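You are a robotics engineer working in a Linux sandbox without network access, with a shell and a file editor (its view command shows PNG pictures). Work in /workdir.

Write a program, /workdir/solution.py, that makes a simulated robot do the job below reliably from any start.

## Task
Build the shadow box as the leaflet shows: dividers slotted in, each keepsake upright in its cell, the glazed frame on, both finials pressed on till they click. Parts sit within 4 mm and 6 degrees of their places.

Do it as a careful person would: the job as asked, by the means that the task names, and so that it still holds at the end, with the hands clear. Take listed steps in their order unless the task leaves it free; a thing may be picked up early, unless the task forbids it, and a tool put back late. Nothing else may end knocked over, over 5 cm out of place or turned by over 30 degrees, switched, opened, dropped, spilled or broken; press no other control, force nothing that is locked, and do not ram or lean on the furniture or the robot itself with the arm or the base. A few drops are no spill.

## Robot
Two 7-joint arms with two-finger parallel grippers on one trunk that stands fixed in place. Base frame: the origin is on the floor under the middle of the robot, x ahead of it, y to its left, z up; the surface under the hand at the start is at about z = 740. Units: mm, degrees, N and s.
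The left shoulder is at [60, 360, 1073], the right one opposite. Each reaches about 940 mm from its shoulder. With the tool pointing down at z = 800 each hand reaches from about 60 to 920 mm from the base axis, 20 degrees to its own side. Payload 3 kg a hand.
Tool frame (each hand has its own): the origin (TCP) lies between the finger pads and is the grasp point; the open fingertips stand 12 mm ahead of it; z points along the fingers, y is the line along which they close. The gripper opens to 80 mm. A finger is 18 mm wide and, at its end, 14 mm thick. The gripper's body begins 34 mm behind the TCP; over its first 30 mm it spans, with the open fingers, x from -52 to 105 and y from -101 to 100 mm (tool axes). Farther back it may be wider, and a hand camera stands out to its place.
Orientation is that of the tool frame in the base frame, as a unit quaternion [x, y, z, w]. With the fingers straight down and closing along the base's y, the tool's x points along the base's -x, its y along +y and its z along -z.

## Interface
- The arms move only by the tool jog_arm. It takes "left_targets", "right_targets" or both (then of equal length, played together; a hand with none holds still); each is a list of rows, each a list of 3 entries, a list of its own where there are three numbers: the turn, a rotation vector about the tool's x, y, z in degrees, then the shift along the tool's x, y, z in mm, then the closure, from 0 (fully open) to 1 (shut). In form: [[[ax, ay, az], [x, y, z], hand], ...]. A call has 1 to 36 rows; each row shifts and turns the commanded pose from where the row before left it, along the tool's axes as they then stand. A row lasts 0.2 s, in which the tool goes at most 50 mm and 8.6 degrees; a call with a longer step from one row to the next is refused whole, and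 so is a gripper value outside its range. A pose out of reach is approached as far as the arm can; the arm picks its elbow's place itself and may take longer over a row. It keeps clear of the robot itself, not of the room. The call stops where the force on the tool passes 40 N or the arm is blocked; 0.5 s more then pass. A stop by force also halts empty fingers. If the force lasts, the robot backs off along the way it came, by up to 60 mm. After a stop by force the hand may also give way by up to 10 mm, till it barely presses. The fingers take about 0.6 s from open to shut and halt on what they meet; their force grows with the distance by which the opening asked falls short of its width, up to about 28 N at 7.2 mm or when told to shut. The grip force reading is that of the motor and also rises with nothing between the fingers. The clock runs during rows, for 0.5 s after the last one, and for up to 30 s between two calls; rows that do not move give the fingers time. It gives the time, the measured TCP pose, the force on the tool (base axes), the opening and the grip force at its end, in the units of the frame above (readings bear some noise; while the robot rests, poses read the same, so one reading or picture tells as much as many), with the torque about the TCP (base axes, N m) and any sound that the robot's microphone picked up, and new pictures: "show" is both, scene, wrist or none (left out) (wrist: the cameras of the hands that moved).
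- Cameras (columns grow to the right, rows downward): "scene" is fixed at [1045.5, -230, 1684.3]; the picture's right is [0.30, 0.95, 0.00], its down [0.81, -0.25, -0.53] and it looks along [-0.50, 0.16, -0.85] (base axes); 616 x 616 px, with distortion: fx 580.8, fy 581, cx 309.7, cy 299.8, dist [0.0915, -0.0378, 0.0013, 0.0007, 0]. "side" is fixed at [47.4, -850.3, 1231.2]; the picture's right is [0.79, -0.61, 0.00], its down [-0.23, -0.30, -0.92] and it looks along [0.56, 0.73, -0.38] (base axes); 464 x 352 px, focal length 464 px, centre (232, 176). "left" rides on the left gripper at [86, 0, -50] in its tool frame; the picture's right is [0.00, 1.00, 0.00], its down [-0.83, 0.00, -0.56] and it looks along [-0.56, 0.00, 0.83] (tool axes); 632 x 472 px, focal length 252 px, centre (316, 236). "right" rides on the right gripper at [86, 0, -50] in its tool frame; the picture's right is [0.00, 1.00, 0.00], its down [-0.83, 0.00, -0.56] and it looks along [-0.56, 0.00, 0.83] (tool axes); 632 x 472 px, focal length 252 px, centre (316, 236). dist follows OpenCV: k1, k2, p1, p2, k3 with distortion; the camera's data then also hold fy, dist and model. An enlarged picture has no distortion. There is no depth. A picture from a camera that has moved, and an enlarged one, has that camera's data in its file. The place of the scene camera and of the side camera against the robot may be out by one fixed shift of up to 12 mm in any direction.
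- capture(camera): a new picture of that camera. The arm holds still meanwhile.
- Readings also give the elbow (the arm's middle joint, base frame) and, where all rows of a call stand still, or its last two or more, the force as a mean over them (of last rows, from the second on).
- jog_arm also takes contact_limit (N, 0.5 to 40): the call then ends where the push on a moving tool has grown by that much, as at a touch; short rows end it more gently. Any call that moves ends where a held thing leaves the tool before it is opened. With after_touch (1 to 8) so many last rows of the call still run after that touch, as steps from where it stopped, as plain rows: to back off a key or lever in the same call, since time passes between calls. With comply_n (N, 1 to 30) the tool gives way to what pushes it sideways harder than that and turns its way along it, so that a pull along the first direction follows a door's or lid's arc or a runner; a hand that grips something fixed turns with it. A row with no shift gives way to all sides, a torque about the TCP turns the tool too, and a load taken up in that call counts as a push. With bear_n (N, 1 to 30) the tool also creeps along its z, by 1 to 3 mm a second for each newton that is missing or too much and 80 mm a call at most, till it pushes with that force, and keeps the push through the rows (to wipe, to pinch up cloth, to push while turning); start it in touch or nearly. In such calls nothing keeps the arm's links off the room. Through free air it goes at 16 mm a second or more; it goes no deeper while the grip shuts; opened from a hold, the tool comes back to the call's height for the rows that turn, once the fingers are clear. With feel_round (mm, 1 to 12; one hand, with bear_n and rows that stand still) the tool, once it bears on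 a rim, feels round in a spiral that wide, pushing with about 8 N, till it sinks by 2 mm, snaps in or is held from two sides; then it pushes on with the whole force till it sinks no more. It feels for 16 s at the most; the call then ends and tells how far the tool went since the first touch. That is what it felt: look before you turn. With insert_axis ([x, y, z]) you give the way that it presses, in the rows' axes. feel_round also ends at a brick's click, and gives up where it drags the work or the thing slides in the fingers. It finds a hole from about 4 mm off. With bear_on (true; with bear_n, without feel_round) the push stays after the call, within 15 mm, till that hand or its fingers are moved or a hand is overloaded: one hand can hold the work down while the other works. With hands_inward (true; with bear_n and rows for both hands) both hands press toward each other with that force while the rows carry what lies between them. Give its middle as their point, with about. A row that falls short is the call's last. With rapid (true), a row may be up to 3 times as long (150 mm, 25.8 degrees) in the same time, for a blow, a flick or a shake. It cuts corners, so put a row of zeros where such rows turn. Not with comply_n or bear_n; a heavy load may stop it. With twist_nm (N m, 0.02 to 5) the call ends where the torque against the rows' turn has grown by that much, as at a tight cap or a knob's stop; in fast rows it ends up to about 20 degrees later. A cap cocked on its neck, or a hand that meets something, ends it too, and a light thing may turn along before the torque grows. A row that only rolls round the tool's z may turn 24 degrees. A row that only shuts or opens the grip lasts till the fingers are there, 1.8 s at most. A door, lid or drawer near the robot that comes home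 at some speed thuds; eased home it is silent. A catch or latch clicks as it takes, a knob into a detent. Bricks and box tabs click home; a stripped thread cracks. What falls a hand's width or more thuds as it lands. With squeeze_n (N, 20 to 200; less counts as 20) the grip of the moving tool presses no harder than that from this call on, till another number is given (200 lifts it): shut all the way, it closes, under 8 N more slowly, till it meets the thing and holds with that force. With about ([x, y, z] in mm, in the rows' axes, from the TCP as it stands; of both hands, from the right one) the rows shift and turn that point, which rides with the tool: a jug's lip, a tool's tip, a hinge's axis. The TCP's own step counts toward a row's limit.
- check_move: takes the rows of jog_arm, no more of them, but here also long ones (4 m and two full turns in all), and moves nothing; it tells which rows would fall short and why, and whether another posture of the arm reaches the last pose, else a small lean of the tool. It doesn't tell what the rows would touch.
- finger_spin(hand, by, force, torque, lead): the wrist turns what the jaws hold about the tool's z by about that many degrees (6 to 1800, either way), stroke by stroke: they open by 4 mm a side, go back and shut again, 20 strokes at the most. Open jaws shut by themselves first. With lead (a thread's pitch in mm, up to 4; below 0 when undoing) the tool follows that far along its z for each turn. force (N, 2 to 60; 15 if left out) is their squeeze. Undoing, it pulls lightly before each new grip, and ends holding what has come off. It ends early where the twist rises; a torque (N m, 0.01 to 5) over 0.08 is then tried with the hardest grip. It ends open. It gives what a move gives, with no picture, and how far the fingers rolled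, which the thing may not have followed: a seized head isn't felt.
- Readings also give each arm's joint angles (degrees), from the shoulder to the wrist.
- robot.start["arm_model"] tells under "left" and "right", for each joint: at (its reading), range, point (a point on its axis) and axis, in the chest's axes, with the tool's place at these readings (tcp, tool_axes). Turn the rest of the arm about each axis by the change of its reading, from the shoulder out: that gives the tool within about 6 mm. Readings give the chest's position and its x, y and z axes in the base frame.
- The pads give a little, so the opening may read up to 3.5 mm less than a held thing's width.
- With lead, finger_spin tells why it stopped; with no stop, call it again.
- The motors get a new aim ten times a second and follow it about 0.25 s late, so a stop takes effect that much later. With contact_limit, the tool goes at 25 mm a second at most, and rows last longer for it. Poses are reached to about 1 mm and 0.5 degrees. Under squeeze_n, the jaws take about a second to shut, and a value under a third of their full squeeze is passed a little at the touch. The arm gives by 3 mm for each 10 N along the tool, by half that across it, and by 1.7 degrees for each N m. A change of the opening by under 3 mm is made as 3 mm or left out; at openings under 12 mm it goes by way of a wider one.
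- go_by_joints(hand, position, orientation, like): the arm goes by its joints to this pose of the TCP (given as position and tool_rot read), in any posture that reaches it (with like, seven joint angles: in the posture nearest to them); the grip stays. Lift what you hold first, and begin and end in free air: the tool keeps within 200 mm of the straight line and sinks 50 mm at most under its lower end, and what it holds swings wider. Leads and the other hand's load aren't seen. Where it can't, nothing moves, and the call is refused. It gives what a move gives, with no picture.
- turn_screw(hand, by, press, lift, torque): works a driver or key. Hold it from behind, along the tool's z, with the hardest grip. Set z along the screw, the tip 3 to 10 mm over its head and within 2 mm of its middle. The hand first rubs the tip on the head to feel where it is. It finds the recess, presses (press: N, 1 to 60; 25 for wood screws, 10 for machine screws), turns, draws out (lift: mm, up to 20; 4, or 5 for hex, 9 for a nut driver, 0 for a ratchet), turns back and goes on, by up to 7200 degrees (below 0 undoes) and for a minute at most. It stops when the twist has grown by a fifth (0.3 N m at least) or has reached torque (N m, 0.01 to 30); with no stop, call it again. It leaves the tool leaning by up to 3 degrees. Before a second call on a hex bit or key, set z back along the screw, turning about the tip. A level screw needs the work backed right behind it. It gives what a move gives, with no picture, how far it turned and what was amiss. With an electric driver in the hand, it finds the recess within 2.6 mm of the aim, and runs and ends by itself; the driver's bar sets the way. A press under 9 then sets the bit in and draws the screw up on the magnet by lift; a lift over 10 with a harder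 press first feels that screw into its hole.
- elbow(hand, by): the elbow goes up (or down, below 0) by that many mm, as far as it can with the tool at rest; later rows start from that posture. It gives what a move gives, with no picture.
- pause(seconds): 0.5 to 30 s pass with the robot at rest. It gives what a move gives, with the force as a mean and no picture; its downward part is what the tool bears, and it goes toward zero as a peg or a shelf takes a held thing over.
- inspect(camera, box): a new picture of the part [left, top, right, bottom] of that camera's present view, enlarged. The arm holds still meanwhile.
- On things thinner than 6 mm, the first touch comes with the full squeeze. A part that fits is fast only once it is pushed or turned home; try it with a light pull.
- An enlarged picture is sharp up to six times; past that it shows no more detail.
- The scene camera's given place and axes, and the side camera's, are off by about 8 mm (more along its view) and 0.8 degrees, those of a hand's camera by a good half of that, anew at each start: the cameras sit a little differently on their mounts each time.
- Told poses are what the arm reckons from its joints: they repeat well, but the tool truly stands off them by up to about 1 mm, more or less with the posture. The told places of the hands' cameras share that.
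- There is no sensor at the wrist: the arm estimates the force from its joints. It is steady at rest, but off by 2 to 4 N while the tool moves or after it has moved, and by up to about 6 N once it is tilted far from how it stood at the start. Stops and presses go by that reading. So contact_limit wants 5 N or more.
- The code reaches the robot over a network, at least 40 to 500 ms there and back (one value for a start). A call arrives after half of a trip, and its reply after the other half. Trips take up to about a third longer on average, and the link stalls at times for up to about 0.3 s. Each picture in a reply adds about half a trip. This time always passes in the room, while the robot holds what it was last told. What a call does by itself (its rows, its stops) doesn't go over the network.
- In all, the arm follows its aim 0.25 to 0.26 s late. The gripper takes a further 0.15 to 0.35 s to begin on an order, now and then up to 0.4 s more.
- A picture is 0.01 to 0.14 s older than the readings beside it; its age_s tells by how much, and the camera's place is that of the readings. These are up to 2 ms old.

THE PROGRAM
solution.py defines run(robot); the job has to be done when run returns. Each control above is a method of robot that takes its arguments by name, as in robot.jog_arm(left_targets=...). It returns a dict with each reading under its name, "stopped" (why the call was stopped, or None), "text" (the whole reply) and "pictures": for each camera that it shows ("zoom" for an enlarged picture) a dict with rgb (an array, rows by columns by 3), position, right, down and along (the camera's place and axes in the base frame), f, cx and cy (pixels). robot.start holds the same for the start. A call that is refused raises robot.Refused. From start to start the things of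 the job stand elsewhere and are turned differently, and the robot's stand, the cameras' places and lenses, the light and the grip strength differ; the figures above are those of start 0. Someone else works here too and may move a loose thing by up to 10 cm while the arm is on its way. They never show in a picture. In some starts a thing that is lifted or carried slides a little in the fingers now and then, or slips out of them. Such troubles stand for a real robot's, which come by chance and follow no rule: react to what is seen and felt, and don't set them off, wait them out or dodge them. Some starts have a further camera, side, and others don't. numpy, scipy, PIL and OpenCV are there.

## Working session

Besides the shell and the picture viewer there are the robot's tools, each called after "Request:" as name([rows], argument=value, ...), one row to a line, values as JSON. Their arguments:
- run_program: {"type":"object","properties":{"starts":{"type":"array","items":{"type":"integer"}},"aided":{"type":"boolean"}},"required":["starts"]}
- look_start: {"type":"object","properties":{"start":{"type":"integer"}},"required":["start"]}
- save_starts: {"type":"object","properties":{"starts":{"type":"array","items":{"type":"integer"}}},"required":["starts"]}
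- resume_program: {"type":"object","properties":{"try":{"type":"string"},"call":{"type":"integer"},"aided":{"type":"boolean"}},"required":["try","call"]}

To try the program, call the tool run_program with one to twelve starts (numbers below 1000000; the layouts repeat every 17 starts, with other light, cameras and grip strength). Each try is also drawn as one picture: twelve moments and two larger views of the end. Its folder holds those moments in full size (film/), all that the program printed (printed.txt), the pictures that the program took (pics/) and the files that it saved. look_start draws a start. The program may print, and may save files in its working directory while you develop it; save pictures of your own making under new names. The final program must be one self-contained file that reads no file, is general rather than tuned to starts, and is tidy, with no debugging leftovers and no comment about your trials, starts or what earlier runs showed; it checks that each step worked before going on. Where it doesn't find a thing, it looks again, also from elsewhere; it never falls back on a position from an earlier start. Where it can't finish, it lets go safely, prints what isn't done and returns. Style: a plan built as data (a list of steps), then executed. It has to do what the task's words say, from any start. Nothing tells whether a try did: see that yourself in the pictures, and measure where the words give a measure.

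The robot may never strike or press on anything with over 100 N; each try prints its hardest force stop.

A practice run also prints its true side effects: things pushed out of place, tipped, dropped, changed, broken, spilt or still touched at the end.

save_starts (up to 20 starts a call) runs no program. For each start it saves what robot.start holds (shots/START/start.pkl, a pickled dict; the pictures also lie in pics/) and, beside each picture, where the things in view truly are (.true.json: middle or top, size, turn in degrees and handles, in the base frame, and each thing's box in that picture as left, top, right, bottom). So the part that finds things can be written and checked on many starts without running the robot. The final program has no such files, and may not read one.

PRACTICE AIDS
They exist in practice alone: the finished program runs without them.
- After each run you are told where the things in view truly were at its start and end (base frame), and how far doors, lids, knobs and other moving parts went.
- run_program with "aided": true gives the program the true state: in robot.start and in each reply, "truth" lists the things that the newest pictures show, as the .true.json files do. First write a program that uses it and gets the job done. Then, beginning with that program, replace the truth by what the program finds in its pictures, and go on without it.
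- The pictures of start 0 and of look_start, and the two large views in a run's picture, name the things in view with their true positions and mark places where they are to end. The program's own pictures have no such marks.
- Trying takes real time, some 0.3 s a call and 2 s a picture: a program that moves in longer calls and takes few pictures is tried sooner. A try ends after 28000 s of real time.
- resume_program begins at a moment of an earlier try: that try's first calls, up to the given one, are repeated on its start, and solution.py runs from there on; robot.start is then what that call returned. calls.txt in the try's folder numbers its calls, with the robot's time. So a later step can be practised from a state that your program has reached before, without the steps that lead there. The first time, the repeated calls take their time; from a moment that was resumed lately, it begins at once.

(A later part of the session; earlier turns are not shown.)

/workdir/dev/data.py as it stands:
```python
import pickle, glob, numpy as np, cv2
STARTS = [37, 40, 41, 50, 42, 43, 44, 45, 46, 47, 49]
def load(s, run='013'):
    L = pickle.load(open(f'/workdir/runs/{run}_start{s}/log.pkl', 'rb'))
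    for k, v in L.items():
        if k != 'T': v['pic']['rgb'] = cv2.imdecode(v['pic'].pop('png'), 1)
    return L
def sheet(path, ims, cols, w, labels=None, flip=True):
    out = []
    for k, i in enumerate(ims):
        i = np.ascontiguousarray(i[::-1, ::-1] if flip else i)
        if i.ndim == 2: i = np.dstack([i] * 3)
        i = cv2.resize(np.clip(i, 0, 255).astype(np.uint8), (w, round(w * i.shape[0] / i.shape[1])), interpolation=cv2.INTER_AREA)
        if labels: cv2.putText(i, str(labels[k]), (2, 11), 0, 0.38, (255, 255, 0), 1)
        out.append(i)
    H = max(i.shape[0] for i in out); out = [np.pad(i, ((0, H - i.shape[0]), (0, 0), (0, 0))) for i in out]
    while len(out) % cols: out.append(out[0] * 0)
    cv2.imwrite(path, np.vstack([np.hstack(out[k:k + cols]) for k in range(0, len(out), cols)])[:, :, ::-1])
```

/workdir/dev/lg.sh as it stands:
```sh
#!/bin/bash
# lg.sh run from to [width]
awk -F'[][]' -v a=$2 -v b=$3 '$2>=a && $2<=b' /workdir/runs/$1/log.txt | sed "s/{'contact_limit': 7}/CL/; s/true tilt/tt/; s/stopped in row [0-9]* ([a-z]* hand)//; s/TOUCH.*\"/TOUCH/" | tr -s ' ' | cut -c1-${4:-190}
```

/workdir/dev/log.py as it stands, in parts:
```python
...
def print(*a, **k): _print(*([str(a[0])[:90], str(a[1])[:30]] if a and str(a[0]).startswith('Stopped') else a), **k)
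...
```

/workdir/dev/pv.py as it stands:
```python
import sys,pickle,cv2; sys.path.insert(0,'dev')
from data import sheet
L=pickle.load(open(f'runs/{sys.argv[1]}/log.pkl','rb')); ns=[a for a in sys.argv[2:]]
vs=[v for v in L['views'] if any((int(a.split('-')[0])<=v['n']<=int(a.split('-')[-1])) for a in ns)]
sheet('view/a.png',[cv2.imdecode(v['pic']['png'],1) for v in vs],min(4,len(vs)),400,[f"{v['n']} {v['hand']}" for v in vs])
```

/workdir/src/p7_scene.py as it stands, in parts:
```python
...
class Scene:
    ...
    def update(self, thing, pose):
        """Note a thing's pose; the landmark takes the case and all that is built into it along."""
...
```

```bash
cd /workdir && grep -E 'FINAL' runs/035_start169/log.txt | head -0; dev/lg.sh 035_start169 690 780 200 | grep -v -E 'align|elbow' | awk '!s[$0]++' | grep -v -E 'round' | head -64; echo; grep -E 'passed|force' runs/035_start158/log.txt | cut -c1-250
```

```text
[692] edges case [690, 692] shift [-0.2 -0. -0. ] 0.00 tilt 0.0 q 0.82 ERR [-0.5 0.5 0.5] tt 0 yaw -90.0
[692] examined case [736. 49.4 748. ] yaw -89.5 tilt 0.0 ERR [-0.5 0.5 0.5] tt 0 yaw -90.0
[692] shift_of ink bottle [ 2.3 -0.2]
[692] shift_of watch face [ 0.2 -0.9]
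[692] shift_of cotton reel [ 0.2 -0.5]
[692] shift_of thimble [-0.5 -1.3]
[692] shift_of rose [-1.2 -1.4]
[692] shift_of toadstool [-0.2 -0.2]
[692] shift_of nest [-0.7 -1.6]
[692] shift_of china knob [ 0. -0.4]
[692] shift_of cog [-0.4 -0.5]
[692] STEP 13 lay on the glazed frame at (0, 0)
[699] edges glazed frame [697, 699] shift [ 0.8 -2. 0. ] 0.36 tilt 0.0 q 0.63 ERR [-1.1 -0.7 -0.2] tt 0 yaw -90.0
[699] edges glazed frame [697, 699] shift [ 0.8 -2. 0.4] 0.36 tilt 0.2 q 0.74 ERR [-1.1 -0.7 0.2] tt 0 yaw -90.0
[699] edges glazed frame [697, 699] shift [-0. -0. 0.4] -0.00 tilt 0.2 q 0.74 ERR [-1.1 -0.7 0.2] tt 0 yaw -90.0
[699] examined glazed frame [ 758.9 -225.7 748. ] yaw 90.4 tilt 0.0 ERR [-1.1 -0.7 -0.2] tt 0 yaw -90.0
[699] misplacement [276.3 34. ]
[705] edges case [703, 705] shift [-1.3 -0.4 -0. ] 0.21 tilt 0.0 q 0.49 ERR [-1.8 0.2 0.5] tt 0 yaw -90.0
[705] transfer right cost 4.7 open 30.6 drop 0 grip [ 0. 91. 16.8] pick [ 667.9 -226.3 764.8] [ 0. -0. 0. 90.4] put [645. 48.6 798.8] [-0. -0. 0. 90.5]
[709] edges glazed frame [709] shift [0. 0.5 0. ] -0.04 tilt 0.0 q 0.94 ERR [-1.1 -0.2 -0.2] tt 0 yaw -90.0
[710] jog right CL [667.5, -226.5, 764.4] F [-0.8, 0.1, 3.0] w 30.4 []
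[712] picked w 15.6 short [-0.2 0. -0.3]
[719] jog right CL [644.1, 48.0, 798.7] F [-0.2, -0.5, 0.6] w 15.6 []
[726] edges glazed frame [724, 726] shift [-1. -0.1 0. ] 0.04 tilt 0.0 q 0.75 ERR [-1. -0.8 -0.2] tt 0 yaw -90.0
[726] edges glazed frame [724, 726] shift [-1.1 -0.1 0.4] 0.00 tilt 0.2 q 0.85 ERR [-1. -0.8 0.2] tt 0 yaw -90.0
[726] edges glazed frame [724, 726] shift [-0.1 0. 0.5] -0.04 tilt 0.2 q 0.86 ERR [-1. -0.8 0.3] tt 0 yaw -90.0
[726] examined glazed frame [734. 49.2 782. ] yaw 90.7 tilt 0.0 ERR [-1. -0.8 -0.2] tt 0 yaw -90.0
[726] misplacement [0.7 0. ]
[731] edges glazed frame [729, 731] shift [-0.1 0.1 0. ] 0.02 tilt 0.0 q 0.63 ERR [-1.1 -0.7 -0.2] tt 0 yaw -90.0
[731] edges glazed frame [729, 731] shift [-0.2 0.1 0. ] 0.02 tilt 0.0 q 0.63 ERR [-1.1 -0.7 -0.2] tt 0 yaw -90.0
[731] examined glazed frame [733.9 49.3 782. ] yaw -89.3 tilt 0.0 ERR [-1.1 -0.7 -0.2] tt 0 yaw -90.0
[731] shift_of ink bottle [ 3.1 -0.9]
[731] shift_of watch face [ 1.6 -2.4]
[731] shift_of cotton reel [ 1.5 -1.5]
[731] shift_of thimble [ 1.6 -2.6]
[731] shift_of rose [ 0.5 -2.4]
[731] shift_of toadstool [ 1.4 -1.5]
[731] shift_of nest [1.6 4.3]
[731] shift_of china knob [ 1.5 -1.6]
[731] shift_of cog [ 0.9 -1.7]
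[731] STEP 13 take off the glazed frame at (275.0, 22.0)
[736] edges glazed frame [734, 736] shift [ 0.2 -0.3 0. ] -0.01 tilt 0.0 q 0.79 ERR [-0.9 -1. -0.2] tt 0 yaw -90.0
[736] edges glazed frame [734, 736] shift [ 0.2 -0.1 0.2] -0.01 tilt 0.2 q 0.85 ERR [-1. -0.8 0. ] tt 0 yaw -90.0
[736] edges glazed frame [734, 736] shift [-0. 0.1 0.2] -0.01 tilt 0.2 q 0.85 ERR [-1. -0.8 0. ] tt 0 yaw -90.0
[736] examined glazed frame [734.1 49. 782. ] yaw -89.3 tilt 0.0 ERR [-0.9 -1. -0.2] tt 0 yaw -90.0
[737] transfer right cost 4.6 open 30.6 drop 0 grip [ 0. 91. 16.8] pick [643.1 47.9 798.8] [-0. -0. 0. 90.7] put [ 668.3 -226. 764.8] [ 0. -0. 0. 90.4]
[742] edges glazed frame [742] shift [0.1 0.6 0. ] -0.02 tilt 0.0 q 0.78 ERR [-0.8 -0.4 -0.2] tt 0 yaw -90.0
[743] jog right CL [643.2, 47.6, 798.7] F [-1.0, -0.2, 2.1] w 30.9 []
[745] picked w 15.6 short [-0.5 0. -0.2]
[753] jog right CL [668.2, -226.3, 764.6] F [-0.2, 0.3, 1.7] w 15.6 [": TOUCH]
[760] edges case [758, 760] shift [ 0.6 -1.6 -0. ] 0.00 tilt 0.0 q 0.72 ERR [-0.1 -1.2 0.5] tt 0 yaw -90.0
[760] edges case [758, 760] shift [ 0.6 -1.6 -0. ] 0.00 tilt 0.0 q 0.71 ERR [-0.1 -1.2 0.5] tt 0 yaw -90.0
[760] examined case [734.4 47.7 748. ] yaw -89.3 tilt 0.0 ERR [-0.1 -1.2 0.5] tt 0 yaw -90.0
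[765] edges glazed frame [763, 765] shift [-0.5 0.7 0. ] 0.28 tilt 0.0 q 0.71 ERR [-0.2 -1.4 -0.2] tt 0 yaw -90.0
[765] edges glazed frame [763, 765] shift [-0.6 0.6 0.2] 0.33 tilt 0.2 q 0.87 ERR [-0.4 -1.4 0.3] tt 0 yaw -90.0
[765] edges glazed frame [763, 765] shift [-0.1 -0. 0.5] 0.05 tilt 0.2 q 0.86 ERR [-0.4 -1.4 0.3] tt 0 yaw -90.0
[765] examined glazed frame [ 758.8 -224.4 748. ] yaw 90.8 tilt 0.0 ERR [-0.2 -1.4 -0.2] tt 0 yaw -90.0
[765] STEP 10 stand in the nest at (66, -58)
[772] examined nest [676. -19.4 754.3] yaw 0.0 tilt 0.0 ERR [-1. -0.4 0.3] tt 0 yaw 94.0
[772] misplacement [1.3 0.3]
[777] edges case [775, 777] shift [ 0.2 0.2 -0. ] 0.02 tilt 0.0 q 0.66 ERR [ 0.2 -0.9 0.5] tt 0 yaw -90.0
[777] examined case [734.7 47.9 748. ] yaw -89.3 tilt 0.0 ERR [ 0.2 -0.9 0.5] tt 0 yaw -90.0
[777] shift_of ink bottle [1.5 0.3]
[777] shift_of watch face [-0.1 -0.7]

[818]       jog left {'bear_n': 30} [495.4, 56.1, 823.7] F [-1.8, 2.7, 4.9] w 0.3 ['heard: snap', 'stopped in row 1 (left hand): the force on the tool passed its limit at 40 N (the readings are from after the stop); the commanded pose is now the meas
```

```bash
cd /workdir && dev/lg.sh 035_start169 778 1250 170 | grep -v -E 'elbow|round|edges|align' | awk '/shift_of/{printf "%s ", substr($0,index($0,"shift_of")+9); next} {print}' | cut -c1-330 | sed -n '22,62p'
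```

```text
ink bottle [ 2.3 -0.1] watch face [ 0.4 -0.9] cotton reel [ 0. -0.2] thimble [-0.1 -1.5] rose [-1. -1.1] toadstool [-0.5 -0.2] nest [-1.1 -1.4] china knob [ 0. -0.2] cog [-0.6 -0.6] [862] STEP 13 lay on the glazed frame at (0, 0)
[867] examined glazed frame [ 757.1 -224.4 748. ] yaw 90.9 tilt 0.0 ERR [-0.9 -1.4 -0.2] tt 0 yaw -89.0
[867] misplacement [273.4 34. ]
[873] transfer right cost 4.6 open 30.6 drop 0 grip [ 0. 91. 16.8] pick [ 666.1 -225.8 764.8] [-0. -0. 0. 90.9] put [642. 46.5 798.8] [-0. -0. 0. 90.9]
[881] jog right CL [666.2, -225.6, 764.4] F [0.2, -0.4, 2.4] w 30.7 []
[883] picked w 15.6 short [ 0.2 0. -0.3]
[890] jog right CL [641.8, 47.7, 798.4] F [-1.0, -0.4, 2.8] w 15.6 []
[897] examined glazed frame [731.9 49.1 782. ] yaw 91.0 tilt 0.0 ERR [-1.1 -0.9 -0.2] tt 0 yaw -89.0
[897] misplacement [0.8 0. ]
[902] examined glazed frame [731.9 49.1 782. ] yaw -89.0 tilt 0.0 ERR [-1.1 -0.9 -0.2] tt 0 yaw -89.0
ink bottle [ 3.1 -1.2] watch face [ 1.3 -2.3] cotton reel [ 1.5 -1.6] thimble [ 1.2 -2.1] rose [ 0.5 -2.3] toadstool [ 1.4 -1.5] nest [1.6 4.4] china knob [ 1.2 -1.4] cog [ 0.9 -1.3] [902] STEP 13 take off the glazed frame at (275.0, 22.0)
[907] examined glazed frame [732.5 49.2 782. ] yaw -89.1 tilt 0.0 ERR [-0.5 -0.8 -0.2] tt 0 yaw -89.0
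[908] transfer right cost 4.6 open 30.6 drop 0 grip [ 0. 91. 16.8] pick [641.5 47.7 798.8] [-0. -0. 0. 90.9] put [ 667.7 -226.1 764.8] [-0. -0. 0. 90.4]
[914] jog right CL [642.2, 47.8, 798.7] F [-0.4, 0.3, 2.1] w 30.4 []
[916] picked w 15.6 short [-0. 0. -0.]
[924] jog right CL [667.5, -226.2, 764.6] F [-0.6, 0.9, 2.6] w 15.6 []
[931] examined case [733.1 48.1 748. ] yaw -89.1 tilt 0.0 ERR [-0.4 -0.7 0.5] tt 0 yaw -89.0
[936] examined glazed frame [ 757.9 -225.5 748. ] yaw 90.5 tilt 0.0 ERR [-1.1 -1.5 -0.2] tt 0 yaw -90.0
[936] STEP 10 stand in the nest at (66, -58)
[943] examined nest [674.8 -19.5 753.7] yaw 0.0 tilt 0.0 ERR [-1.2 -0.5 -0.3] tt 0 yaw 94.0
[943] misplacement [1.5 0.3]
[948] examined case [732.8 48.2 748. ] yaw -89.1 tilt 0.0 ERR [-0.7 -0.6 0.5] tt 0 yaw -89.0
ink bottle [ 2.5 -0.2] watch face [ 0.3 -0.9] cotton reel [ 0.2 -0.4] thimble [-0.2 -1.1] rose [-1.1 -1.3] toadstool [-0.3 -0.1] nest [-0.9 -1.4] china knob [ 0.2 -0.2] cog [-0.4 -0.4] [948] STEP 13 lay on the glazed frame at (0, 0)
[953] examined glazed frame [ 757.4 -225.5 748. ] yaw 90.5 tilt 0.0 ERR [-1.6 -1.5 -0.2] tt 0 yaw -90.0
[953] misplacement [275.6 34. ]
[959] transfer right cost 4.7 open 30.6 drop 0 grip [ 0. 91. 16.8] pick [ 666.4 -226.3 764.8] [-0. -0. 0. 90.5] put [641.8 46.8 798.8] [ 0. 0. -0. 90.9]
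[967] jog right CL [667.0, -225.7, 765.1] F [-0.3, -1.2, 2.7] w 30.4 []
[969] picked w 15.6 short [ 0.5 0. -0.1]
[974] jog right CL [641.5, 48.0, 798.1] F [0.2, 0.3, -0.1] w 15.6 [": TOUCH]
[981] examined glazed frame [731.7 48.7 782. ] yaw 90.9 tilt 0.0 ERR [-0.3 -1.3 -0.2] tt 0 yaw -89.0
[981] misplacement [0.5 0. ]
[986] examined glazed frame [731.4 48.5 782. ] yaw -89.1 tilt 0.0 ERR [-0.6 -1.5 -0.2] tt 0 yaw -89.0
ink bottle [10.9 0.8] watch face [ 9.7 -1.4] cotton reel [ 7. -1.8] thimble [14.4 -7.1] rose [10. -8.1] toadstool [ 8. -5.6] nest [11. -0.7] china knob [14. -6.8] cog UNSEEN [986] STEP 13 take off the glazed frame at (275.0, 23.0)
[991] examined glazed frame [731.6 48.5 782. ] yaw -89.0 tilt 0.0 ERR [-0.4 -1.5 -0.2] tt 0 yaw -89.0
[992] transfer right cost 4.6 open 30.6 drop 0 grip [ 0. 91. 16.8] pick [640.6 46.9 798.8] [-0. -0. 0. 91.] put [ 668. -226.7 764.8] [-0. -0. 0. 90.4]
[996] jog right CL [640.4, 47.0, 798.2] F [-0.2, -0.1, 0.3] w 30.4 []
[998] picked w 15.6 short [-0.3 0. -0.6]
[1004] jog right CL [668.4, -227.5, 763.8] F [-0.6, 0.3, 1.5] w 15.6 []
[1011] examined case [731.2 47.7 748. ] yaw -89.4 tilt 0.0 ERR [-0.3 -1.2 0.5] tt 0 yaw -90.0
[1016] examined glazed frame [ 758.9 -227. 748. ] yaw 90.4 tilt 0.0 ERR [-0.1 -1. -0.2] tt 0 yaw -90.0
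[1016] STEP 4 stand in the ink bottle at (66, 58)
```

```bash
cd /workdir && python - <<'E'
import pickle,numpy as np
L=pickle.load(open('runs/035_start169/log.pkl','rb'))
last={}
for v in L['views']:
    if v['n']<680: continue
    out=[]
    for t in v['truth'] or []:
        k=t['name']
        if 'divider' in k or 'finial' in k or 'frame' in k: continue
        c=np.array([*t['centre'],t['yaw']])
        if k in last and np.abs(c-last[k]).max()>1.5: out.append(f"{k.split()[-1]}{(c-last[k]).round().astype(int).tolist()}")
        last[k]=c
    if out: print(v['n'],*out)
E
```

```text
843 knob[-2, 0, 0, 0]
979 reel[5, -1, 0, 4] face[8, 0, 0, 7] bottle[8, 1, 0, 5] toadstool[7, -5, 0, 5] rose[10, -7, 0, 8] thimble[13, -6, 0, 8] cog[9, -11, 0, 7] knob[13, -6, 0, 0] nest[8, -5, 0, 6]
1009 case[-2, 0, 0, 0] reel[-9, 5, 0, -6] face[-6, 4, 0, 3] bottle[-5, 0, 0, -14] toadstool[-9, 3, 0, 0] rose[-6, 2, 0, 3] thimble[-4, 3, 0, 2] cog[-6, 2, 0, 3] knob[-5, 3, 0, 3] nest[-7, 1, 0, 9]
1153 bottle[0, 0, 0, 2]
```

```bash
cd /workdir && dev/lg.sh 035_start169 966 980 220; dev/lg.sh 035_start169 996 1006 220;  sed -n '968,978p' runs/035_start169/calls.txt | cut -c1-200; python - <<'E'
import pickle,numpy as np
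J=pickle.load(open('runs/035_start169/log.pkl','rb'))['joints']
for j in J:
    if 966<=j[0]<=978 or 996<=j[0]<=1002: print(j[0],j[1],j[3][0],j[3][1],j[3][3], j[2][0])
E
```

```text
[966] edges glazed frame [966] shift [0.1 0.5 0. ] -0.01 tilt 0.0 q 0.76 ERR [-1.4 -1. -0.2] tt 0 yaw -90.0
[967] jog right CL [667.0, -225.7, 765.1] F [-0.3, -1.2, 2.7] w 30.4 []
[969] picked w 15.6 short [ 0.5 0. -0.1]
[973] align [ 0.2 0.1 -0.1] [-0.24, 0.08, 0.0, 0.04] aim [0. 0. 0.]
[974] jog right CL [641.5, 48.0, 798.1] F [0.2, 0.3, -0.1] w 15.6 [": TOUCH]
[996] jog right CL [640.4, 47.0, 798.2] F [-0.2, -0.1, 0.3] w 30.4 []
[998] picked w 15.6 short [-0.3 0. -0.6]
[1003] align [-0.3 0.1 -0.3] [0.0, 0.0, 0.0, -0.04] aim [0. 0. 0.]
[1004] jog right CL [668.4, -227.5, 763.8] F [-0.6, 0.3, 1.5] w 15.6 []
968 1522.0 s jog_arm
969 1523.4 s jog_arm
970 1527.2 s jog_arm
971 1528.0 s jog_arm
972 1529.4 s jog_arm
973 1530.9 s jog_arm
974 1533.4 s jog_arm
975 1534.6 s jog_arm
976 1536.4 s jog_arm
977 1536.5 s check_move
978 1541.3 s jog_arm
967 jog_arm [667.0, -225.7, 765.1] [0.708, -0.706, 0.001, 0.001] [-11.1, 43.9, 23.6, 107.8, -29.5, 34.5, -58.7] [589.9, 410.3, 948.3]
968 jog_arm [666.8, -225.8, 764.7] [0.708, -0.706, 0.0, 0.001] [-11.1, 43.9, 23.6, 107.8, -29.5, 34.5, -58.7] [589.9, 410.3, 948.3]
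969 jog_arm [666.1, -226.3, 785.2] [0.708, -0.706, 0.002, 0.001] [-11.9, 41.3, 24.7, 109.0, -28.6, 35.8, -59.2] [590.0, 410.3, 948.2]
970 jog_arm [641.9, 48.8, 826.5] [0.71, -0.704, 0.003, 0.0] [13.8, 50.1, 26.9, 85.6, -26.9, 50.8, -40.9] [589.9, 410.4, 948.2]
971 jog_arm [641.9, 48.8, 826.5] [0.71, -0.704, 0.003, 0.0] [13.8, 50.1, 26.9, 85.6, -26.9, 50.8, -40.9] [589.9, 410.4, 948.2]
972 jog_arm [642.3, 49.2, 820.1] [0.71, -0.704, 0.003, 0.0] [14.0, 50.8, 26.6, 85.3, -27.1, 50.3, -40.8] [589.9, 410.4, 948.2]
973 jog_arm [641.3, 48.2, 820.6] [0.713, -0.701, 0.001, 0.002] [13.8, 50.6, 26.8, 85.6, -27.0, 50.5, -41.4] [589.9, 410.3, 948.2]
974 jog_arm [641.5, 48.0, 798.1] [0.713, -0.701, 0.001, 0.001] [14.5, 52.9, 25.8, 84.8, -27.7, 48.8, -41.1] [590.0, 410.3, 948.2]
975 jog_arm [641.5, 47.7, 798.6] [0.713, -0.701, -0.003, 0.001] [14.1, 52.9, 26.1, 84.9, -27.4, 48.7, -41.4] [589.9, 410.3, 948.3]
976 jog_arm [641.0, 47.8, 833.9] [0.713, -0.701, -0.003, 0.001] [13.3, 49.3, 27.4, 86.0, -26.0, 51.3, -41.9] [589.9, 410.3, 948.3]
978 jog_arm [704.2, 86.5, 966.1] [-0.015, 0.993, 0.108, 0.051] [21.9, 44.1, 16.4, 73.6, -5.0, 51.9, 33.6] [589.9, 410.3, 948.2]
996 jog_arm [640.4, 47.0, 798.2] [0.714, -0.7, 0.002, -0.001] [15.5, 52.1, 24.3, 85.8, -26.3, 47.7, -41.8] [589.9, 410.3, 948.4]
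997 jog_arm [640.5, 46.6, 798.2] [0.714, -0.7, -0.001, 0.0] [15.2, 52.2, 24.5, 85.6, -26.0, 47.9, -42.2] [589.9, 410.3, 948.4]
998 jog_arm [640.4, 46.5, 817.7] [0.714, -0.7, -0.003, 0.002] [14.7, 50.2, 25.3, 86.1, -25.1, 49.7, -42.7] [590.1, 410.3, 948.3]
999 jog_arm [658.8, -137.2, 825.5] [0.709, -0.705, 0.0, 0.0] [-4.2, 38.8, 26.1, 105.8, -24.8, 41.1, -54.4] [590.1, 410.1, 948.3]
1000 jog_arm [668.4, -227.1, 825.8] [0.709, -0.705, 0.0, 0.0] [-12.3, 36.3, 25.4, 109.9, -23.8, 39.0, -62.7] [590.0, 410.2, 948.4]
1001 jog_arm [668.4, -227.1, 825.7] [0.709, -0.705, 0.0, 0.0] [-12.3, 36.3, 25.4, 109.9, -23.8, 39.0, -62.7] [590.0, 410.2, 948.4]
1002 jog_arm [667.8, -226.8, 785.4] [0.709, -0.705, 0.0, 0.0] [-10.4, 41.0, 23.0, 108.7, -26.2, 35.6, -61.2] [590.0, 410.4, 948.3]
```

```bash
cd /workdir && cat > solution.py <<'E'
import numpy as np
def run(robot):
    f = open('log.txt', 'w')
    def show(r, tag):
        T = {t['name'].split()[-1]: t for t in robot.capture(camera='scene')['truth']}
        print(tag, r['right_position'], r['right_ft_force'], r['right_ft_torque'], r['right_gripper_width'], r.get('heard'), *[f"{k}{T[k]['centre']}y{T[k]['yaw']}t{T[k]['tilt']}" for k in ('case', 'frame', 'thimble', 'rose') if k in T], file=f, flush=True)
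    show(robot.pause(seconds=0.5), 'start')
    for k in range(8):
        r = robot.jog_arm(right_targets=[[[0, 0, 0], [0, 0, 2.875], 1]], contact_limit=7)
        show(r, k)
    for k in range(8):
        r = robot.jog_arm(right_targets=[[[0, 0, 0], [0, 0, -2.875], 1]], contact_limit=7)
        show(r, k)
E
```

```text
(no output)
```

Request:
resume_program(try="035_start169", call=973, aided=true)

```text
start 169: the program ran to its end; ended at 1548 s after 34 calls; force stops 0; side effects: shadow lid is still touched; picture: runs/036_start169/film.png
truly, at the start (base frame, mm): shadow box case middle [749.0, 50.0, 774.0], turned -90.0 degrees; long teal divider middle [744.0, 320.0, 766.0], turned -90.0 degrees; short yellow divider middle [812.0, 320.0, 766.0], turned -90.0 degrees; long teal divider middle [778.0, 320.0, 766.0], turned -90.0 degrees; short yellow divider middle [846.0, 320.0, 766.0], turned -90.0 degrees; red cotton reel middle [543.0, 72.0, 760.0], turned 98.0 degrees; white watch face middle [600.0, 76.0, 753.0], turned -29.0 degrees; tiny green ink bottle middle [524.0, 158.0, 756.0], turned 84.0 degrees; orange toadstool middle [648.0, 528.0, 753.0], turned 1.0 degrees; pink cast rose middle [589.0, -260.0, 757.0], turned -127.0 degrees; blue thimble middle [693.0, 483.0, 751.0], turned -147.0 degrees; gold cog middle [530.0, 285.0, 752.0], turned 103.0 degrees; purple china knob middle [619.0, 275.0, 759.0], turned -149.0 degrees; small brown nest middle [633.0, 355.0, 760.0], turned 93.0 degrees; glazed gold frame middle [760.0, -225.0, 754.0], turned -90.0 degrees; black finial middle [587.0, -23.0, 756.0], turned -44.0 degrees
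truly, at the end (base frame, mm): shadow box case middle [742.0, 49.0, 774.0], turned -89.0 degrees; long teal divider middle [703.0, 49.0, 767.0], turned -89.0 degrees; short yellow divider middle [734.0, 16.0, 767.0], turned 1.0 degrees; long teal divider middle [762.0, 50.0, 767.0], turned -89.0 degrees; short yellow divider middle [732.0, 82.0, 767.0], turned 1.0 degrees; red cotton reel middle [790.0, 115.0, 766.0], turned 99.0 degrees; white watch face middle [791.0, 49.0, 759.0], turned -28.0 degrees; tiny green ink bottle middle [794.0, -16.0, 766.0], turned 84.0 degrees; orange toadstool middle [732.0, 115.0, 767.0], turned -133.0 degrees; pink cast rose middle [732.0, 48.0, 763.0], turned -90.0 degrees; blue thimble middle [733.0, -17.0, 765.0], turned -91.0 degrees; gold cog middle [674.0, 114.0, 760.0], turned 106.0 degrees; purple china knob middle [675.0, 48.0, 765.0], turned 176.0 degrees; small brown nest middle [675.0, -19.0, 766.0], turned 94.0 degrees; glazed gold frame middle [732.0, 50.0, 808.0], turned -89.0 degrees; black finial middle [587.0, -23.0, 756.0], turned -44.0 degrees
```

```bash
cd /workdir && cat runs/036*/log.txt | tr -d ',' | cut -c1-260
```

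```text
start [641.2 48.1 820.9] [-0.8 -0.3 -1.6] [-0.04 -0.02 0.32] 15.6 None case[743.0 49.0 774.0]y-89.0t0 frame[732.0 51.0 810.0]y-89.0t0 thimble[733.0 -17.0 765.0]y-91.0t0 rose[732.0 48.0 763.0]y-90.0t0
0 [641.3 48.1 818.4] [0.0 -0.4 -1.3] [-0.01 0.0 0.25] 15.6 None case[743.0 49.0 774.0]y-89.0t0 frame[732.0 51.0 807.0]y-89.0t0 thimble[733.0 -17.0 765.0]y-91.0t0 rose[732.0 48.0 763.0]y-90.0t0
1 [641.7 47.9 815.5] [0.1 -1.1 1.3] [0.19 -0.25 0.04] 15.6 None case[743.0 49.0 774.0]y-89.0t0 frame[732.0 50.0 805.0]y-89.0t0 thimble[733.0 -17.0 765.0]y-91.0t0 rose[732.0 48.0 763.0]y-90.0t0
2 [641.7 47.9 812.2] [0.0 0.2 0.2] [-0.13 -0.19 0.16] 15.6 None case[743.0 49.0 774.0]y-89.0t0 frame[733.0 50.0 802.0]y-89.0t0 thimble[733.0 -17.0 765.0]y-91.0t0 rose[732.0 48.0 763.0]y-90.0t0
3 [642.1 47.7 808.8] [-0.6 -0.8 0.4] [0.11 -0.11 0.08] 15.6 None case[743.0 49.0 774.0]y-89.0t0 frame[733.0 50.0 798.0]y-89.0t0 thimble[733.0 -17.0 765.0]y-91.0t0 rose[732.0 48.0 763.0]y-90.0t0
4 [641.8 47.9 806.3] [0.3 0.9 0.5] [-0.17 -0.06 0.14] 15.6 None case[743.0 49.0 774.0]y-89.0t0 frame[733.0 50.0 795.0]y-89.0t0 thimble[733.0 -17.0 765.0]y-91.0t0 rose[732.0 48.0 763.0]y-90.0t0
5 [641.9 47.7 803.5] [0.5 0.2 -0.6] [-0.2 0.0 0.11] 15.6 None case[743.0 49.0 774.0]y-89.0t0 frame[733.0 50.0 793.0]y-89.0t0 thimble[733.0 -17.0 765.0]y-91.0t0 rose[732.0 48.0 763.0]y-90.0t0
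6 [641.6 48.0 800.9] [2.4 -0.5 0.5] [0.17 -0.02 0.02] 15.6 None case[743.0 49.0 774.0]y-89.0t0 frame[732.0 50.0 790.0]y-89.0t0 thimble[733.0 -17.0 765.0]y-91.0t0 rose[732.0 48.0 763.0]y-90.0t0
7 [641.8 47.9 798.8] [-0.8 0.5 3.0] [-0.34 -0.15 0.23] 15.6 None case[743.0 49.0 774.0]y-89.0t0 frame[733.0 50.0 788.0]y-89.0t0 thimble[733.0 -17.0 765.0]y-91.0t0 rose[732.0 48.0 763.0]y-90.0t0
0 [641.6 47.8 799.8] [0.1 1.3 -2.1] [-0.21 -0.15 0.16] 15.6 None case[743.0 49.0 774.0]y-89.0t0 frame[733.0 50.0 789.0]y-89.0t0 thimble[733.0 -17.0 765.0]y-91.0t0 rose[732.0 48.0 763.0]y-90.0t0
1 [641.1 48.1 803.6] [1.1 0.5 -1.7] [-0.15 -0.06 0.01] 15.6 None case[743.0 49.0 774.0]y-89.0t0 frame[732.0 50.0 792.0]y-89.0t1 thimble[733.0 -17.0 765.0]y-91.0t0 rose[732.0 48.0 763.0]y-90.0t0
2 [641.5 47.6 805.6] [0.2 -0.1 -1.6] [0.0 -0.02 0.01] 15.6 None case[743.0 49.0 774.0]y-89.0t0 frame[732.0 50.0 794.0]y-89.0t1 thimble[733.0 -17.0 765.0]y-91.0t0 rose[732.0 48.0 763.0]y-90.0t0
3 [641.5 47.8 808.9] [-1.2 0.0 -1.0] [-0.06 -0.05 0.05] 15.6 None case[743.0 49.0 774.0]y-89.0t0 frame[732.0 50.0 797.0]y-89.0t1 thimble[733.0 -17.0 765.0]y-91.0t0 rose[732.0 48.0 763.0]y-90.0t0
4 [641.3 47.6 811.7] [-0.2 -0.9 -3.0] [0.06 -0.14 0.05] 15.6 None case[742.0 49.0 774.0]y-89.0t0 frame[732.0 50.0 800.0]y-89.0t1 thimble[733.0 -17.0 765.0]y-91.0t0 rose[732.0 48.0 763.0]y-90.0t0
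5 [641.1 47.6 814.8] [0.6 1.1 -2.2] [-0.12 -0.09 0.07] 15.6 None case[742.0 49.0 774.0]y-89.0t0 frame[732.0 50.0 803.0]y-89.0t1 thimble[733.0 -17.0 765.0]y-91.0t0 rose[732.0 48.0 763.0]y-90.0t0
6 [641.0 47.6 817.5] [-1.8 -1.2 -2.2] [0.08 -0.23 0.15] 15.6 None case[742.0 49.0 774.0]y-89.0t0 frame[732.0 50.0 806.0]y-89.0t1 thimble[733.0 -17.0 765.0]y-91.0t0 rose[732.0 48.0 763.0]y-90.0t0
7 [640.6 47.6 820.3] [-1.8 -0.6 -2.2] [-0.07 -0.19 0.08] 15.6 None case[742.0 49.0 774.0]y-89.0t0 frame[732.0 50.0 808.0]y-89.0t1 thimble[733.0 -17.0 765.0]y-91.0t0 rose[732.0 48.0 763.0]y-90.0t0
```

```bash
cd /workdir && cat > solution.py <<'E'
import numpy as np
def run(robot):
    f = open('log.txt', 'w'); rng = np.random.default_rng(1); last = {}
    def show(r, tag):
        T = {t['name'].split()[-1]: np.array([*t['centre'][:2], t['yaw']]) for t in robot.capture(camera='scene')['truth']}
        d = {k: T[k] - last[k] for k in T if k in last and k not in ('divider', 'finial', 'rack')}; last.update(T)
        ks = [v for k, v in d.items() if k not in ('case', 'frame')]
        rel = np.mean(ks, 0) - d['case'] if ks and 'case' in d else np.zeros(3)
        print(tag, round(r['right_position'][2], 1), 'case', d.get('case'), 'rel', rel.round(1), 'JOLT' if np.abs(rel[:2]).max() > 1.4 else '', r.get('heard') or '', file=f, flush=True)
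    show(robot.pause(seconds=0.5), 'start'); at = np.zeros(2)
    for k in range(90):
        off = rng.uniform(-1, 1, 2) * (0.5, 1.6, 2.6)[k % 3] - 0.15 * at; at += off; n = (8, 8, 8, 23, 23, 23)[k % 6]
        r0 = robot.jog_arm(right_targets=[[[0, 0, 0], [*off.tolist(), 0], 1]] + [[[0, 0, 0], [0, 0, 0], 1]] * 2)
        r = robot.jog_arm(right_targets=[[[0, 0, 0], [0, 0, (r0['right_position'][2] - 797.8) / n], 1]] * n, contact_limit=7)
        show(r, f'down {n} {off.round(1)}')
        r = robot.jog_arm(right_targets=[[[0, 0, 0], [0, 0, -(820.8 - r['right_position'][2]) / 3], 1]] * 3)
        show(r, 'up')
E
```

```text
(no output)
```

Request:
resume_program(try="035_start169", call=973, aided=true)

```text
start 169: the program ran to its end; ended at 2027 s after 452 calls; force stops 0; side effects: shadow lid is still touched; picture: runs/037_start169/film.png
truly, at the start (base frame, mm): shadow box case middle [749.0, 50.0, 774.0], turned -90.0 degrees; long teal divider middle [744.0, 320.0, 766.0], turned -90.0 degrees; short yellow divider middle [812.0, 320.0, 766.0], turned -90.0 degrees; long teal divider middle [778.0, 320.0, 766.0], turned -90.0 degrees; short yellow divider middle [846.0, 320.0, 766.0], turned -90.0 degrees; red cotton reel middle [543.0, 72.0, 760.0], turned 98.0 degrees; white watch face middle [600.0, 76.0, 753.0], turned -29.0 degrees; tiny green ink bottle middle [524.0, 158.0, 756.0], turned 84.0 degrees; orange toadstool middle [648.0, 528.0, 753.0], turned 1.0 degrees; pink cast rose middle [589.0, -260.0, 757.0], turned -127.0 degrees; blue thimble middle [693.0, 483.0, 751.0], turned -147.0 degrees; gold cog middle [530.0, 285.0, 752.0], turned 103.0 degrees; purple china knob middle [619.0, 275.0, 759.0], turned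 -149.0 degrees; small brown nest middle [633.0, 355.0, 760.0], turned 93.0 degrees; glazed gold frame middle [760.0, -225.0, 754.0], turned -90.0 degrees; black finial middle [587.0, -23.0, 756.0], turned -44.0 degrees
truly, at the end (base frame, mm): shadow box case middle [738.0, 51.0, 774.0], turned -89.0 degrees; long teal divider middle [699.0, 50.0, 767.0], turned -89.0 degrees; short yellow divider middle [730.0, 18.0, 767.0], turned 1.0 degrees; long teal divider middle [758.0, 52.0, 767.0], turned -89.0 degrees; short yellow divider middle [728.0, 84.0, 767.0], turned 1.0 degrees; red cotton reel middle [786.0, 118.0, 766.0], turned 99.0 degrees; white watch face middle [787.0, 51.0, 759.0], turned -28.0 degrees; tiny green ink bottle middle [790.0, -14.0, 766.0], turned 84.0 degrees; orange toadstool middle [727.0, 117.0, 767.0], turned -133.0 degrees; pink cast rose middle [728.0, 50.0, 763.0], turned -90.0 degrees; blue thimble middle [729.0, -15.0, 765.0], turned -91.0 degrees; gold cog middle [669.0, 116.0, 760.0], turned 106.0 degrees; purple china knob middle [671.0, 50.0, 765.0], turned 176.0 degrees; small brown nest middle [672.0, -17.0, 766.0], turned 95.0 degrees; glazed gold frame middle [731.0, 49.0, 811.0], turned -89.0 degrees; black finial middle [587.0, -23.0, 756.0], turned -44.0 degrees
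```

```bash
cd /workdir && wc -l runs/037*/log.txt; grep -n JOLT runs/037*/log.txt | cut -c1-160; echo; grep down runs/037*/log.txt | awk '{for(i=1;i<=NF;i++) if($i=="case" && $(i-1)>801) print}' | cut -c1-100 | head -30
```

```text
181 runs/037_start169/log.txt

down 23 [ 0.4 -1.6] 813.7 case [0. 0. 0.] rel [0.1 0.  0. ]  
down 23 [1.5 0.3] 807.8 case [0. 0. 0.] rel [0. 0. 0.]  
down 8 [-0.2  0.4] 808.2 case [0. 0. 0.] rel [0. 0. 0.]  
down 8 [-0.7 -0.1] 808.0 case [0. 0. 0.] rel [0. 0. 0.]  
down 8 [-1.8 -0.5] 810.3 case [0. 0. 0.] rel [ 0.2  0.7 -0.1]  
down 23 [ 0.  -0.1] 807.9 case [0. 0. 0.] rel [0.2 0.1 0. ]  
down 23 [ 1.1 -0.6] 810.7 case [0. 0. 0.] rel [0.  0.1 0. ]  
down 8 [-0. -2.] 815.2 case [0. 0. 0.] rel [0.1 0.1 0. ]  
down 23 [ 1.1 -0.4] 815.7 case [0. 0. 0.] rel [0. 0. 0.]  
down 23 [ 1.9 -0.8] 812.8 case [0. 0. 0.] rel [0. 0. 0.]  
down 8 [-0.6 -1. ] 812.5 case [1. 0. 0.] rel [-1.  0.  0.]  
down 8 [0.2 0.4] 813.4 case [0. 0. 0.] rel [0. 0. 0.]  
down 8 [ 1.5 -1.5] 813.5 case [0. 0. 0.] rel [0. 0. 0.]  
down 23 [-0.8 -0. ] 812.6 case [0. 0. 0.] rel [0.1 0.  0. ]  
down 23 [0.6 1.3] 813.4 case [0. 0. 0.] rel [0. 0. 0.]  
down 23 [-2.3 -0.5] 812.4 case [0. 0. 0.] rel [0. 0. 0.]  
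down 8 [ 0.3 -0.4] 814.4 case [0. 0. 0.] rel [0.1 0.  0. ]  
down 8 [ 0.1 -1.8] 813.2 case [0. 0. 0.] rel [0. 0. 0.]  
down 8 [0.7 2.2] 814.5 case [0. 0. 0.] rel [0. 0. 0.]  
down 23 [0.  0.1] 813.4 case [0. 0. 0.] rel [0. 0. 0.]  
down 23 [ 0.2 -1.1] 814.6 case [0. 0. 0.] rel [0. 0. 0.]  
down 23 [ 1.1 -1.6] 814.8 case [0. 0. 0.] rel [0. 0. 0.]  
down 8 [-0.2 -0.3] 814.2 case [0. 0. 0.] rel [0. 0. 0.]  
down 8 [ 0.6 -0.9] 814.2 case [0. 0. 0.] rel [0. 0. 0.]  
down 8 [-1.2 -0.7] 814.2 case [0. 0. 0.] rel [0.1 0.  0. ]  
down 23 [-0.2  0.1] 813.6 case [0. 0. 0.] rel [0. 0. 0.]  
down 23 [-0.7 -1.2] 814.2 case [0. 0. 0.] rel [0. 0. 0.]  
down 23 [-1.5  0.1] 813.8 case [0. 0. 0.] rel [0. 0. 0.]  
down 8 [-0.4  0.7] 815.5 case [0. 0. 0.] rel [0. 0. 0.]  
down 8 [-0.3  1.2] 813.6 case [0. 0. 0.] rel [0. 0. 0.]  
```

```bash
cd /workdir && grep down runs/037*/log.txt | awk '{for(i=1;i<=NF;i++) if($i=="case" && $(i-1)<800) n++} END{print n " seated"}'; cat > solution.py <<'E'
import numpy as np
def run(robot):
    f = open('log.txt', 'w')
    def show(r, tag):
        T = {t['name'].split()[-1]: t for t in robot.capture(camera='scene')['truth']}
        print(tag, r['right_position'], r['right_ft_force'], r['right_gripper_width'], r.get('heard'), *[f"{k}{T[k]['centre']}y{T[k]['yaw']}t{T[k]['tilt']}" for k in ('case', 'frame', 'thimble', 'rose') if k in T], file=f, flush=True)
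    show(robot.pause(seconds=0.5), 'start')
    c = 1 - 19.6 / 80
    show(robot.jog_arm(right_targets=[[[0, 0, 0], [0, 0, 0], c]] * 3), 'release')
    show(robot.jog_arm(right_targets=[[[0, 0, 0], [0, 0, -8.75], c]] * 4), 'up')
E
```

```text
29 seated
```

Request:
resume_program(try="035_start169", call=974, aided=true)

```text
start 169: the program ran to its end; ended at 1538 s after 6 calls; force stops 0; side effects: none; picture: runs/038_start169/film.png
truly, at the start (base frame, mm): shadow box case middle [749.0, 50.0, 774.0], turned -90.0 degrees; long teal divider middle [744.0, 320.0, 766.0], turned -90.0 degrees; short yellow divider middle [812.0, 320.0, 766.0], turned -90.0 degrees; long teal divider middle [778.0, 320.0, 766.0], turned -90.0 degrees; short yellow divider middle [846.0, 320.0, 766.0], turned -90.0 degrees; red cotton reel middle [543.0, 72.0, 760.0], turned 98.0 degrees; white watch face middle [600.0, 76.0, 753.0], turned -29.0 degrees; tiny green ink bottle middle [524.0, 158.0, 756.0], turned 84.0 degrees; orange toadstool middle [648.0, 528.0, 753.0], turned 1.0 degrees; pink cast rose middle [589.0, -260.0, 757.0], turned -127.0 degrees; blue thimble middle [693.0, 483.0, 751.0], turned -147.0 degrees; gold cog middle [530.0, 285.0, 752.0], turned 103.0 degrees; purple china knob middle [619.0, 275.0, 759.0], turned -149.0 degrees; small brown nest middle [633.0, 355.0, 760.0], turned 93.0 degrees; glazed gold frame middle [760.0, -225.0, 754.0], turned -90.0 degrees; black finial middle [587.0, -23.0, 756.0], turned -44.0 degrees
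truly, at the end (base frame, mm): shadow box case middle [743.0, 49.0, 774.0], turned -90.0 degrees; long teal divider middle [705.0, 47.0, 767.0], turned -90.0 degrees; short yellow divider middle [734.0, 15.0, 767.0], turned 0.0 degrees; long teal divider middle [763.0, 48.0, 767.0], turned -89.0 degrees; short yellow divider middle [734.0, 81.0, 767.0], turned 0.0 degrees; red cotton reel middle [796.0, 114.0, 766.0], turned 103.0 degrees; white watch face middle [800.0, 49.0, 759.0], turned -21.0 degrees; tiny green ink bottle middle [801.0, -15.0, 766.0], turned 89.0 degrees; orange toadstool middle [739.0, 110.0, 767.0], turned -129.0 degrees; pink cast rose middle [741.0, 41.0, 763.0], turned -81.0 degrees; blue thimble middle [746.0, -23.0, 765.0], turned -83.0 degrees; gold cog middle [682.0, 103.0, 760.0], turned 113.0 degrees; purple china knob middle [688.0, 42.0, 765.0], turned 176.0 degrees; small brown nest middle [684.0, -24.0, 766.0], turned 100.0 degrees; glazed gold frame middle [732.0, 49.0, 788.0], turned -89.0 degrees; black finial middle [587.0, -23.0, 756.0], turned -44.0 degrees
```

```bash
cd /workdir && cat runs/038*/log.txt | tr -d ',' | cut -c1-260
```

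```text
start [641.7 47.7 798.4] [0.1 -0.5 -0.3] 15.6 None case[743.0 49.0 774.0]y-90.0t0 frame[733.0 50.0 788.0]y-89.0t0 thimble[746.0 -23.0 765.0]y-83.0t0 rose[741.0 41.0 763.0]y-81.0t0
release [640.7 47.7 798.9] [-0.4 -0.4 0.6] 19.8 None case[743.0 49.0 774.0]y-90.0t0 frame[732.0 49.0 788.0]y-89.0t0 thimble[746.0 -23.0 765.0]y-83.0t0 rose[741.0 41.0 763.0]y-81.0t0
up [641.6 47.9 834.6] [-0.3 0.4 -0.1] 19.8 None case[743.0 49.0 774.0]y-90.0t0 frame[732.0 49.0 788.0]y-89.0t0 thimble[746.0 -23.0 765.0]y-83.0t0 rose[741.0 41.0 763.0]y-81.0t0
```

```bash
cd /workdir && dev/lg.sh 035_start161 640 710 190 | grep -v -E 'elbow|edges|align|shift_of' | head -24; echo; dev/lg.sh 035_start166 745 880 190 | grep -v -E 'elbow|edges|align' | head -32
```

```text
[646] transfer right cost 2.9 open 30.6 drop 0 grip [ 0. 91. 16.8] pick [ 630.6 -439.8 764.8] [-0. -0. 0. -4.4] put [726.9 -52.1 798.8] [-0. 0. 0. 89.2]
[655] jog right CL [630.3, -440.0, 764.6] F [-1.2, -1.6, 0.8] w 31.1 []
[657] picked w 15.7 short [ 0.5 0. -0.2]
[667] jog right CL [726.2, -52.5, 798.8] F [4.1, 0.0, -0.6] w 15.7 []
[674] examined glazed frame [634.4 -51. 782. ] yaw -90.7 tilt 0.0 ERR [-0.6 -1. -0.2] tt 0 yaw 89.0
[674] misplacement [0.9 0. ]
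[679] examined glazed frame [634.6 -51.1 782. ] yaw -90.7 tilt 0.0 ERR [-0.4 -1.1 -0.2] tt 0 yaw 89.0
[679] STEP 14 press on the finial at (103, 0)
[688] round finial [682, 684, 686, 688] shift [ 2.5 -0.3 -1. ] tilt 55 like [2.2 2.2 2.1 2.3] ERR [ -4.2 109.3 -0.5] tt 0 yaw 60.0
[688] settle 4 [ 425. -224. 747.5] yaw -150.0 tilt 90.0 up ratio 1.141
[688] examined finial [ 425. -224. 747.5] yaw -151.8 tilt 90.0 ERR [ -7.5 108. -0.5] tt 0 yaw 60.0
[688] misplacement [228.2 55.5]
[688] ASIDE finial
[688] SETBACK no hand can get at the finial
[695] examined glazed frame [634.5 -50.7 782. ] yaw -90.7 tilt 0.0 ERR [-0.5 -0.7 -0.2] tt 0 yaw 89.0
[706] round finial [698, 700, 702, 704, 706] shift [ 0.1 0.2 -0.4] tilt 86 like [2. 2.2 2.2 2.1 2.6] ERR [ -7.4 108.2 -0.9] tt 0 yaw 60.0
[706] settle 5 [ 425.4 -224.6 747.5] yaw -150.0 tilt 90.0 up ratio 1.17
[706] examined finial [ 425.4 -224.6 747.5] yaw -157.4 tilt 90.0 ERR [ -7.4 108.1 -0.5] tt 0 yaw 60.0
[706] misplacement [228. 55.5]
[706] ASIDE finial
[706] SETBACK no hand can get at the finial

[748] examined glazed frame [691.7 -4.4 782. ] yaw -89.1 tilt 0.0 ERR [ 0.7 -0.4 -0.2] tt 0 yaw 91.0
[748] shift_of ink bottle [-0.4 1.6]
[748] shift_of watch face [-1.2 0.6]
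[748] shift_of cotton reel [-1.3 1.3]
[748] shift_of thimble [-0.7 1. ]
[748] shift_of rose [0.5 1.2]
[748] shift_of toadstool [-0.4 1.4]
[748] shift_of nest [-0.2 0.8]
[748] shift_of china knob [-1.5 1.6]
[748] shift_of cog [-0.5 0.3]
[748] STEP 14 press on the finial at (103, 0)
[757] round finial [751, 753, 755, 757] shift [-2.2 0.2 -0.2] tilt 6 like [2.3 2.3 2.4 2.4] ERR [ 7. -140.2 0.3] tt 0 yaw -2.0
[757] settle 4 [ 478.4 -186.2 740. ] yaw 0.0 tilt 0.0 up ratio 0.996
[757] examined finial [ 478.3 -186.2 740.2] yaw 0.0 tilt 0.0 ERR [ 7.3 -140.2 0.7] tt 0 yaw -2.0
[757] misplacement [229. 54.3]
[763] transfer right cost 15.3 open 29 drop 0 grip [ 3.7 0. 16.7] pick [ 482. -186.2 757. ] [ 0. 24. -0. 0.] put [ 697. -107.4 811.2] [-0.4 24. 0. 0.9]
[766] shift_of finial [ 2. -0.1]
[767] jog right CL [485.2, -186.4, 762.7] F [0.4, -0.3, 0.9] w 28.8 [": TOUCH]
[767] SETBACK the fingers met something on their way to the finial
[774] examined glazed frame [691.6 -4.5 782. ] yaw -89.1 tilt 0.0 ERR [ 0.6 -0.5 -0.2] tt 0 yaw 91.0
[785] round finial [777, 779, 781, 783, 785] shift [-0.1 -0. -0.4] tilt 7 like [2.4 2.4 2.4 2.6 2.1] ERR [ 7.2 -140.2 0.4] tt 0 yaw -2.0
[785] settle 5 [ 478.3 -186.1 740. ] yaw 0.0 tilt 0.0 up ratio 1.002
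[785] examined finial [ 478.3 -186.1 740.1] yaw 0.0 tilt 0.0 ERR [ 7.3 -140.1 0.6] tt 0 yaw -2.0
[785] misplacement [228.9 54.4]
[792] transfer right cost 15.7 open 29 drop 0 grip [ 3.7 0. 16.7] pick [ 481.9 -186.1 756.8] [ 0. 24. -0. 0.] put [ 696.9 -107.4 811.2] [-0.4 24. 0. 0.9]
[798] shift_of finial [ 2.4 -0.4]
[799] jog right CL [485.1, -186.0, 762.7] F [0.0, 0.2, 1.7] w 29.2 [": TOUCH]
[799] SETBACK the fingers met something on their way to the finial
[806] examined glazed frame [691.7 -4.6 782. ] yaw -89.1 tilt 0.0 ERR [ 0.7 -0.6 -0.2] tt 0 yaw 91.0
[817] round finial [809, 811, 813, 815, 817] shift [-0.4 -0.1 -0.1] tilt 6 like [2.4 2.4 2.2 2.5 1.8] ERR [ 6.8 -140.2 0.5] tt 0 yaw -2.0
[817] settle 5 [ 477.9 -186. 740. ] yaw 0.0 tilt 0.0 up ratio 1.002
[817] examined finial [ 477.9 -186. 740. ] yaw 0.0 tilt 0.0 ERR [ 6.9 -140. 0.5] tt 0 yaw -2.0
```

```bash
cd /workdir && python dev/pv.py 035_start161 676-688
```

```text
(no output)
```

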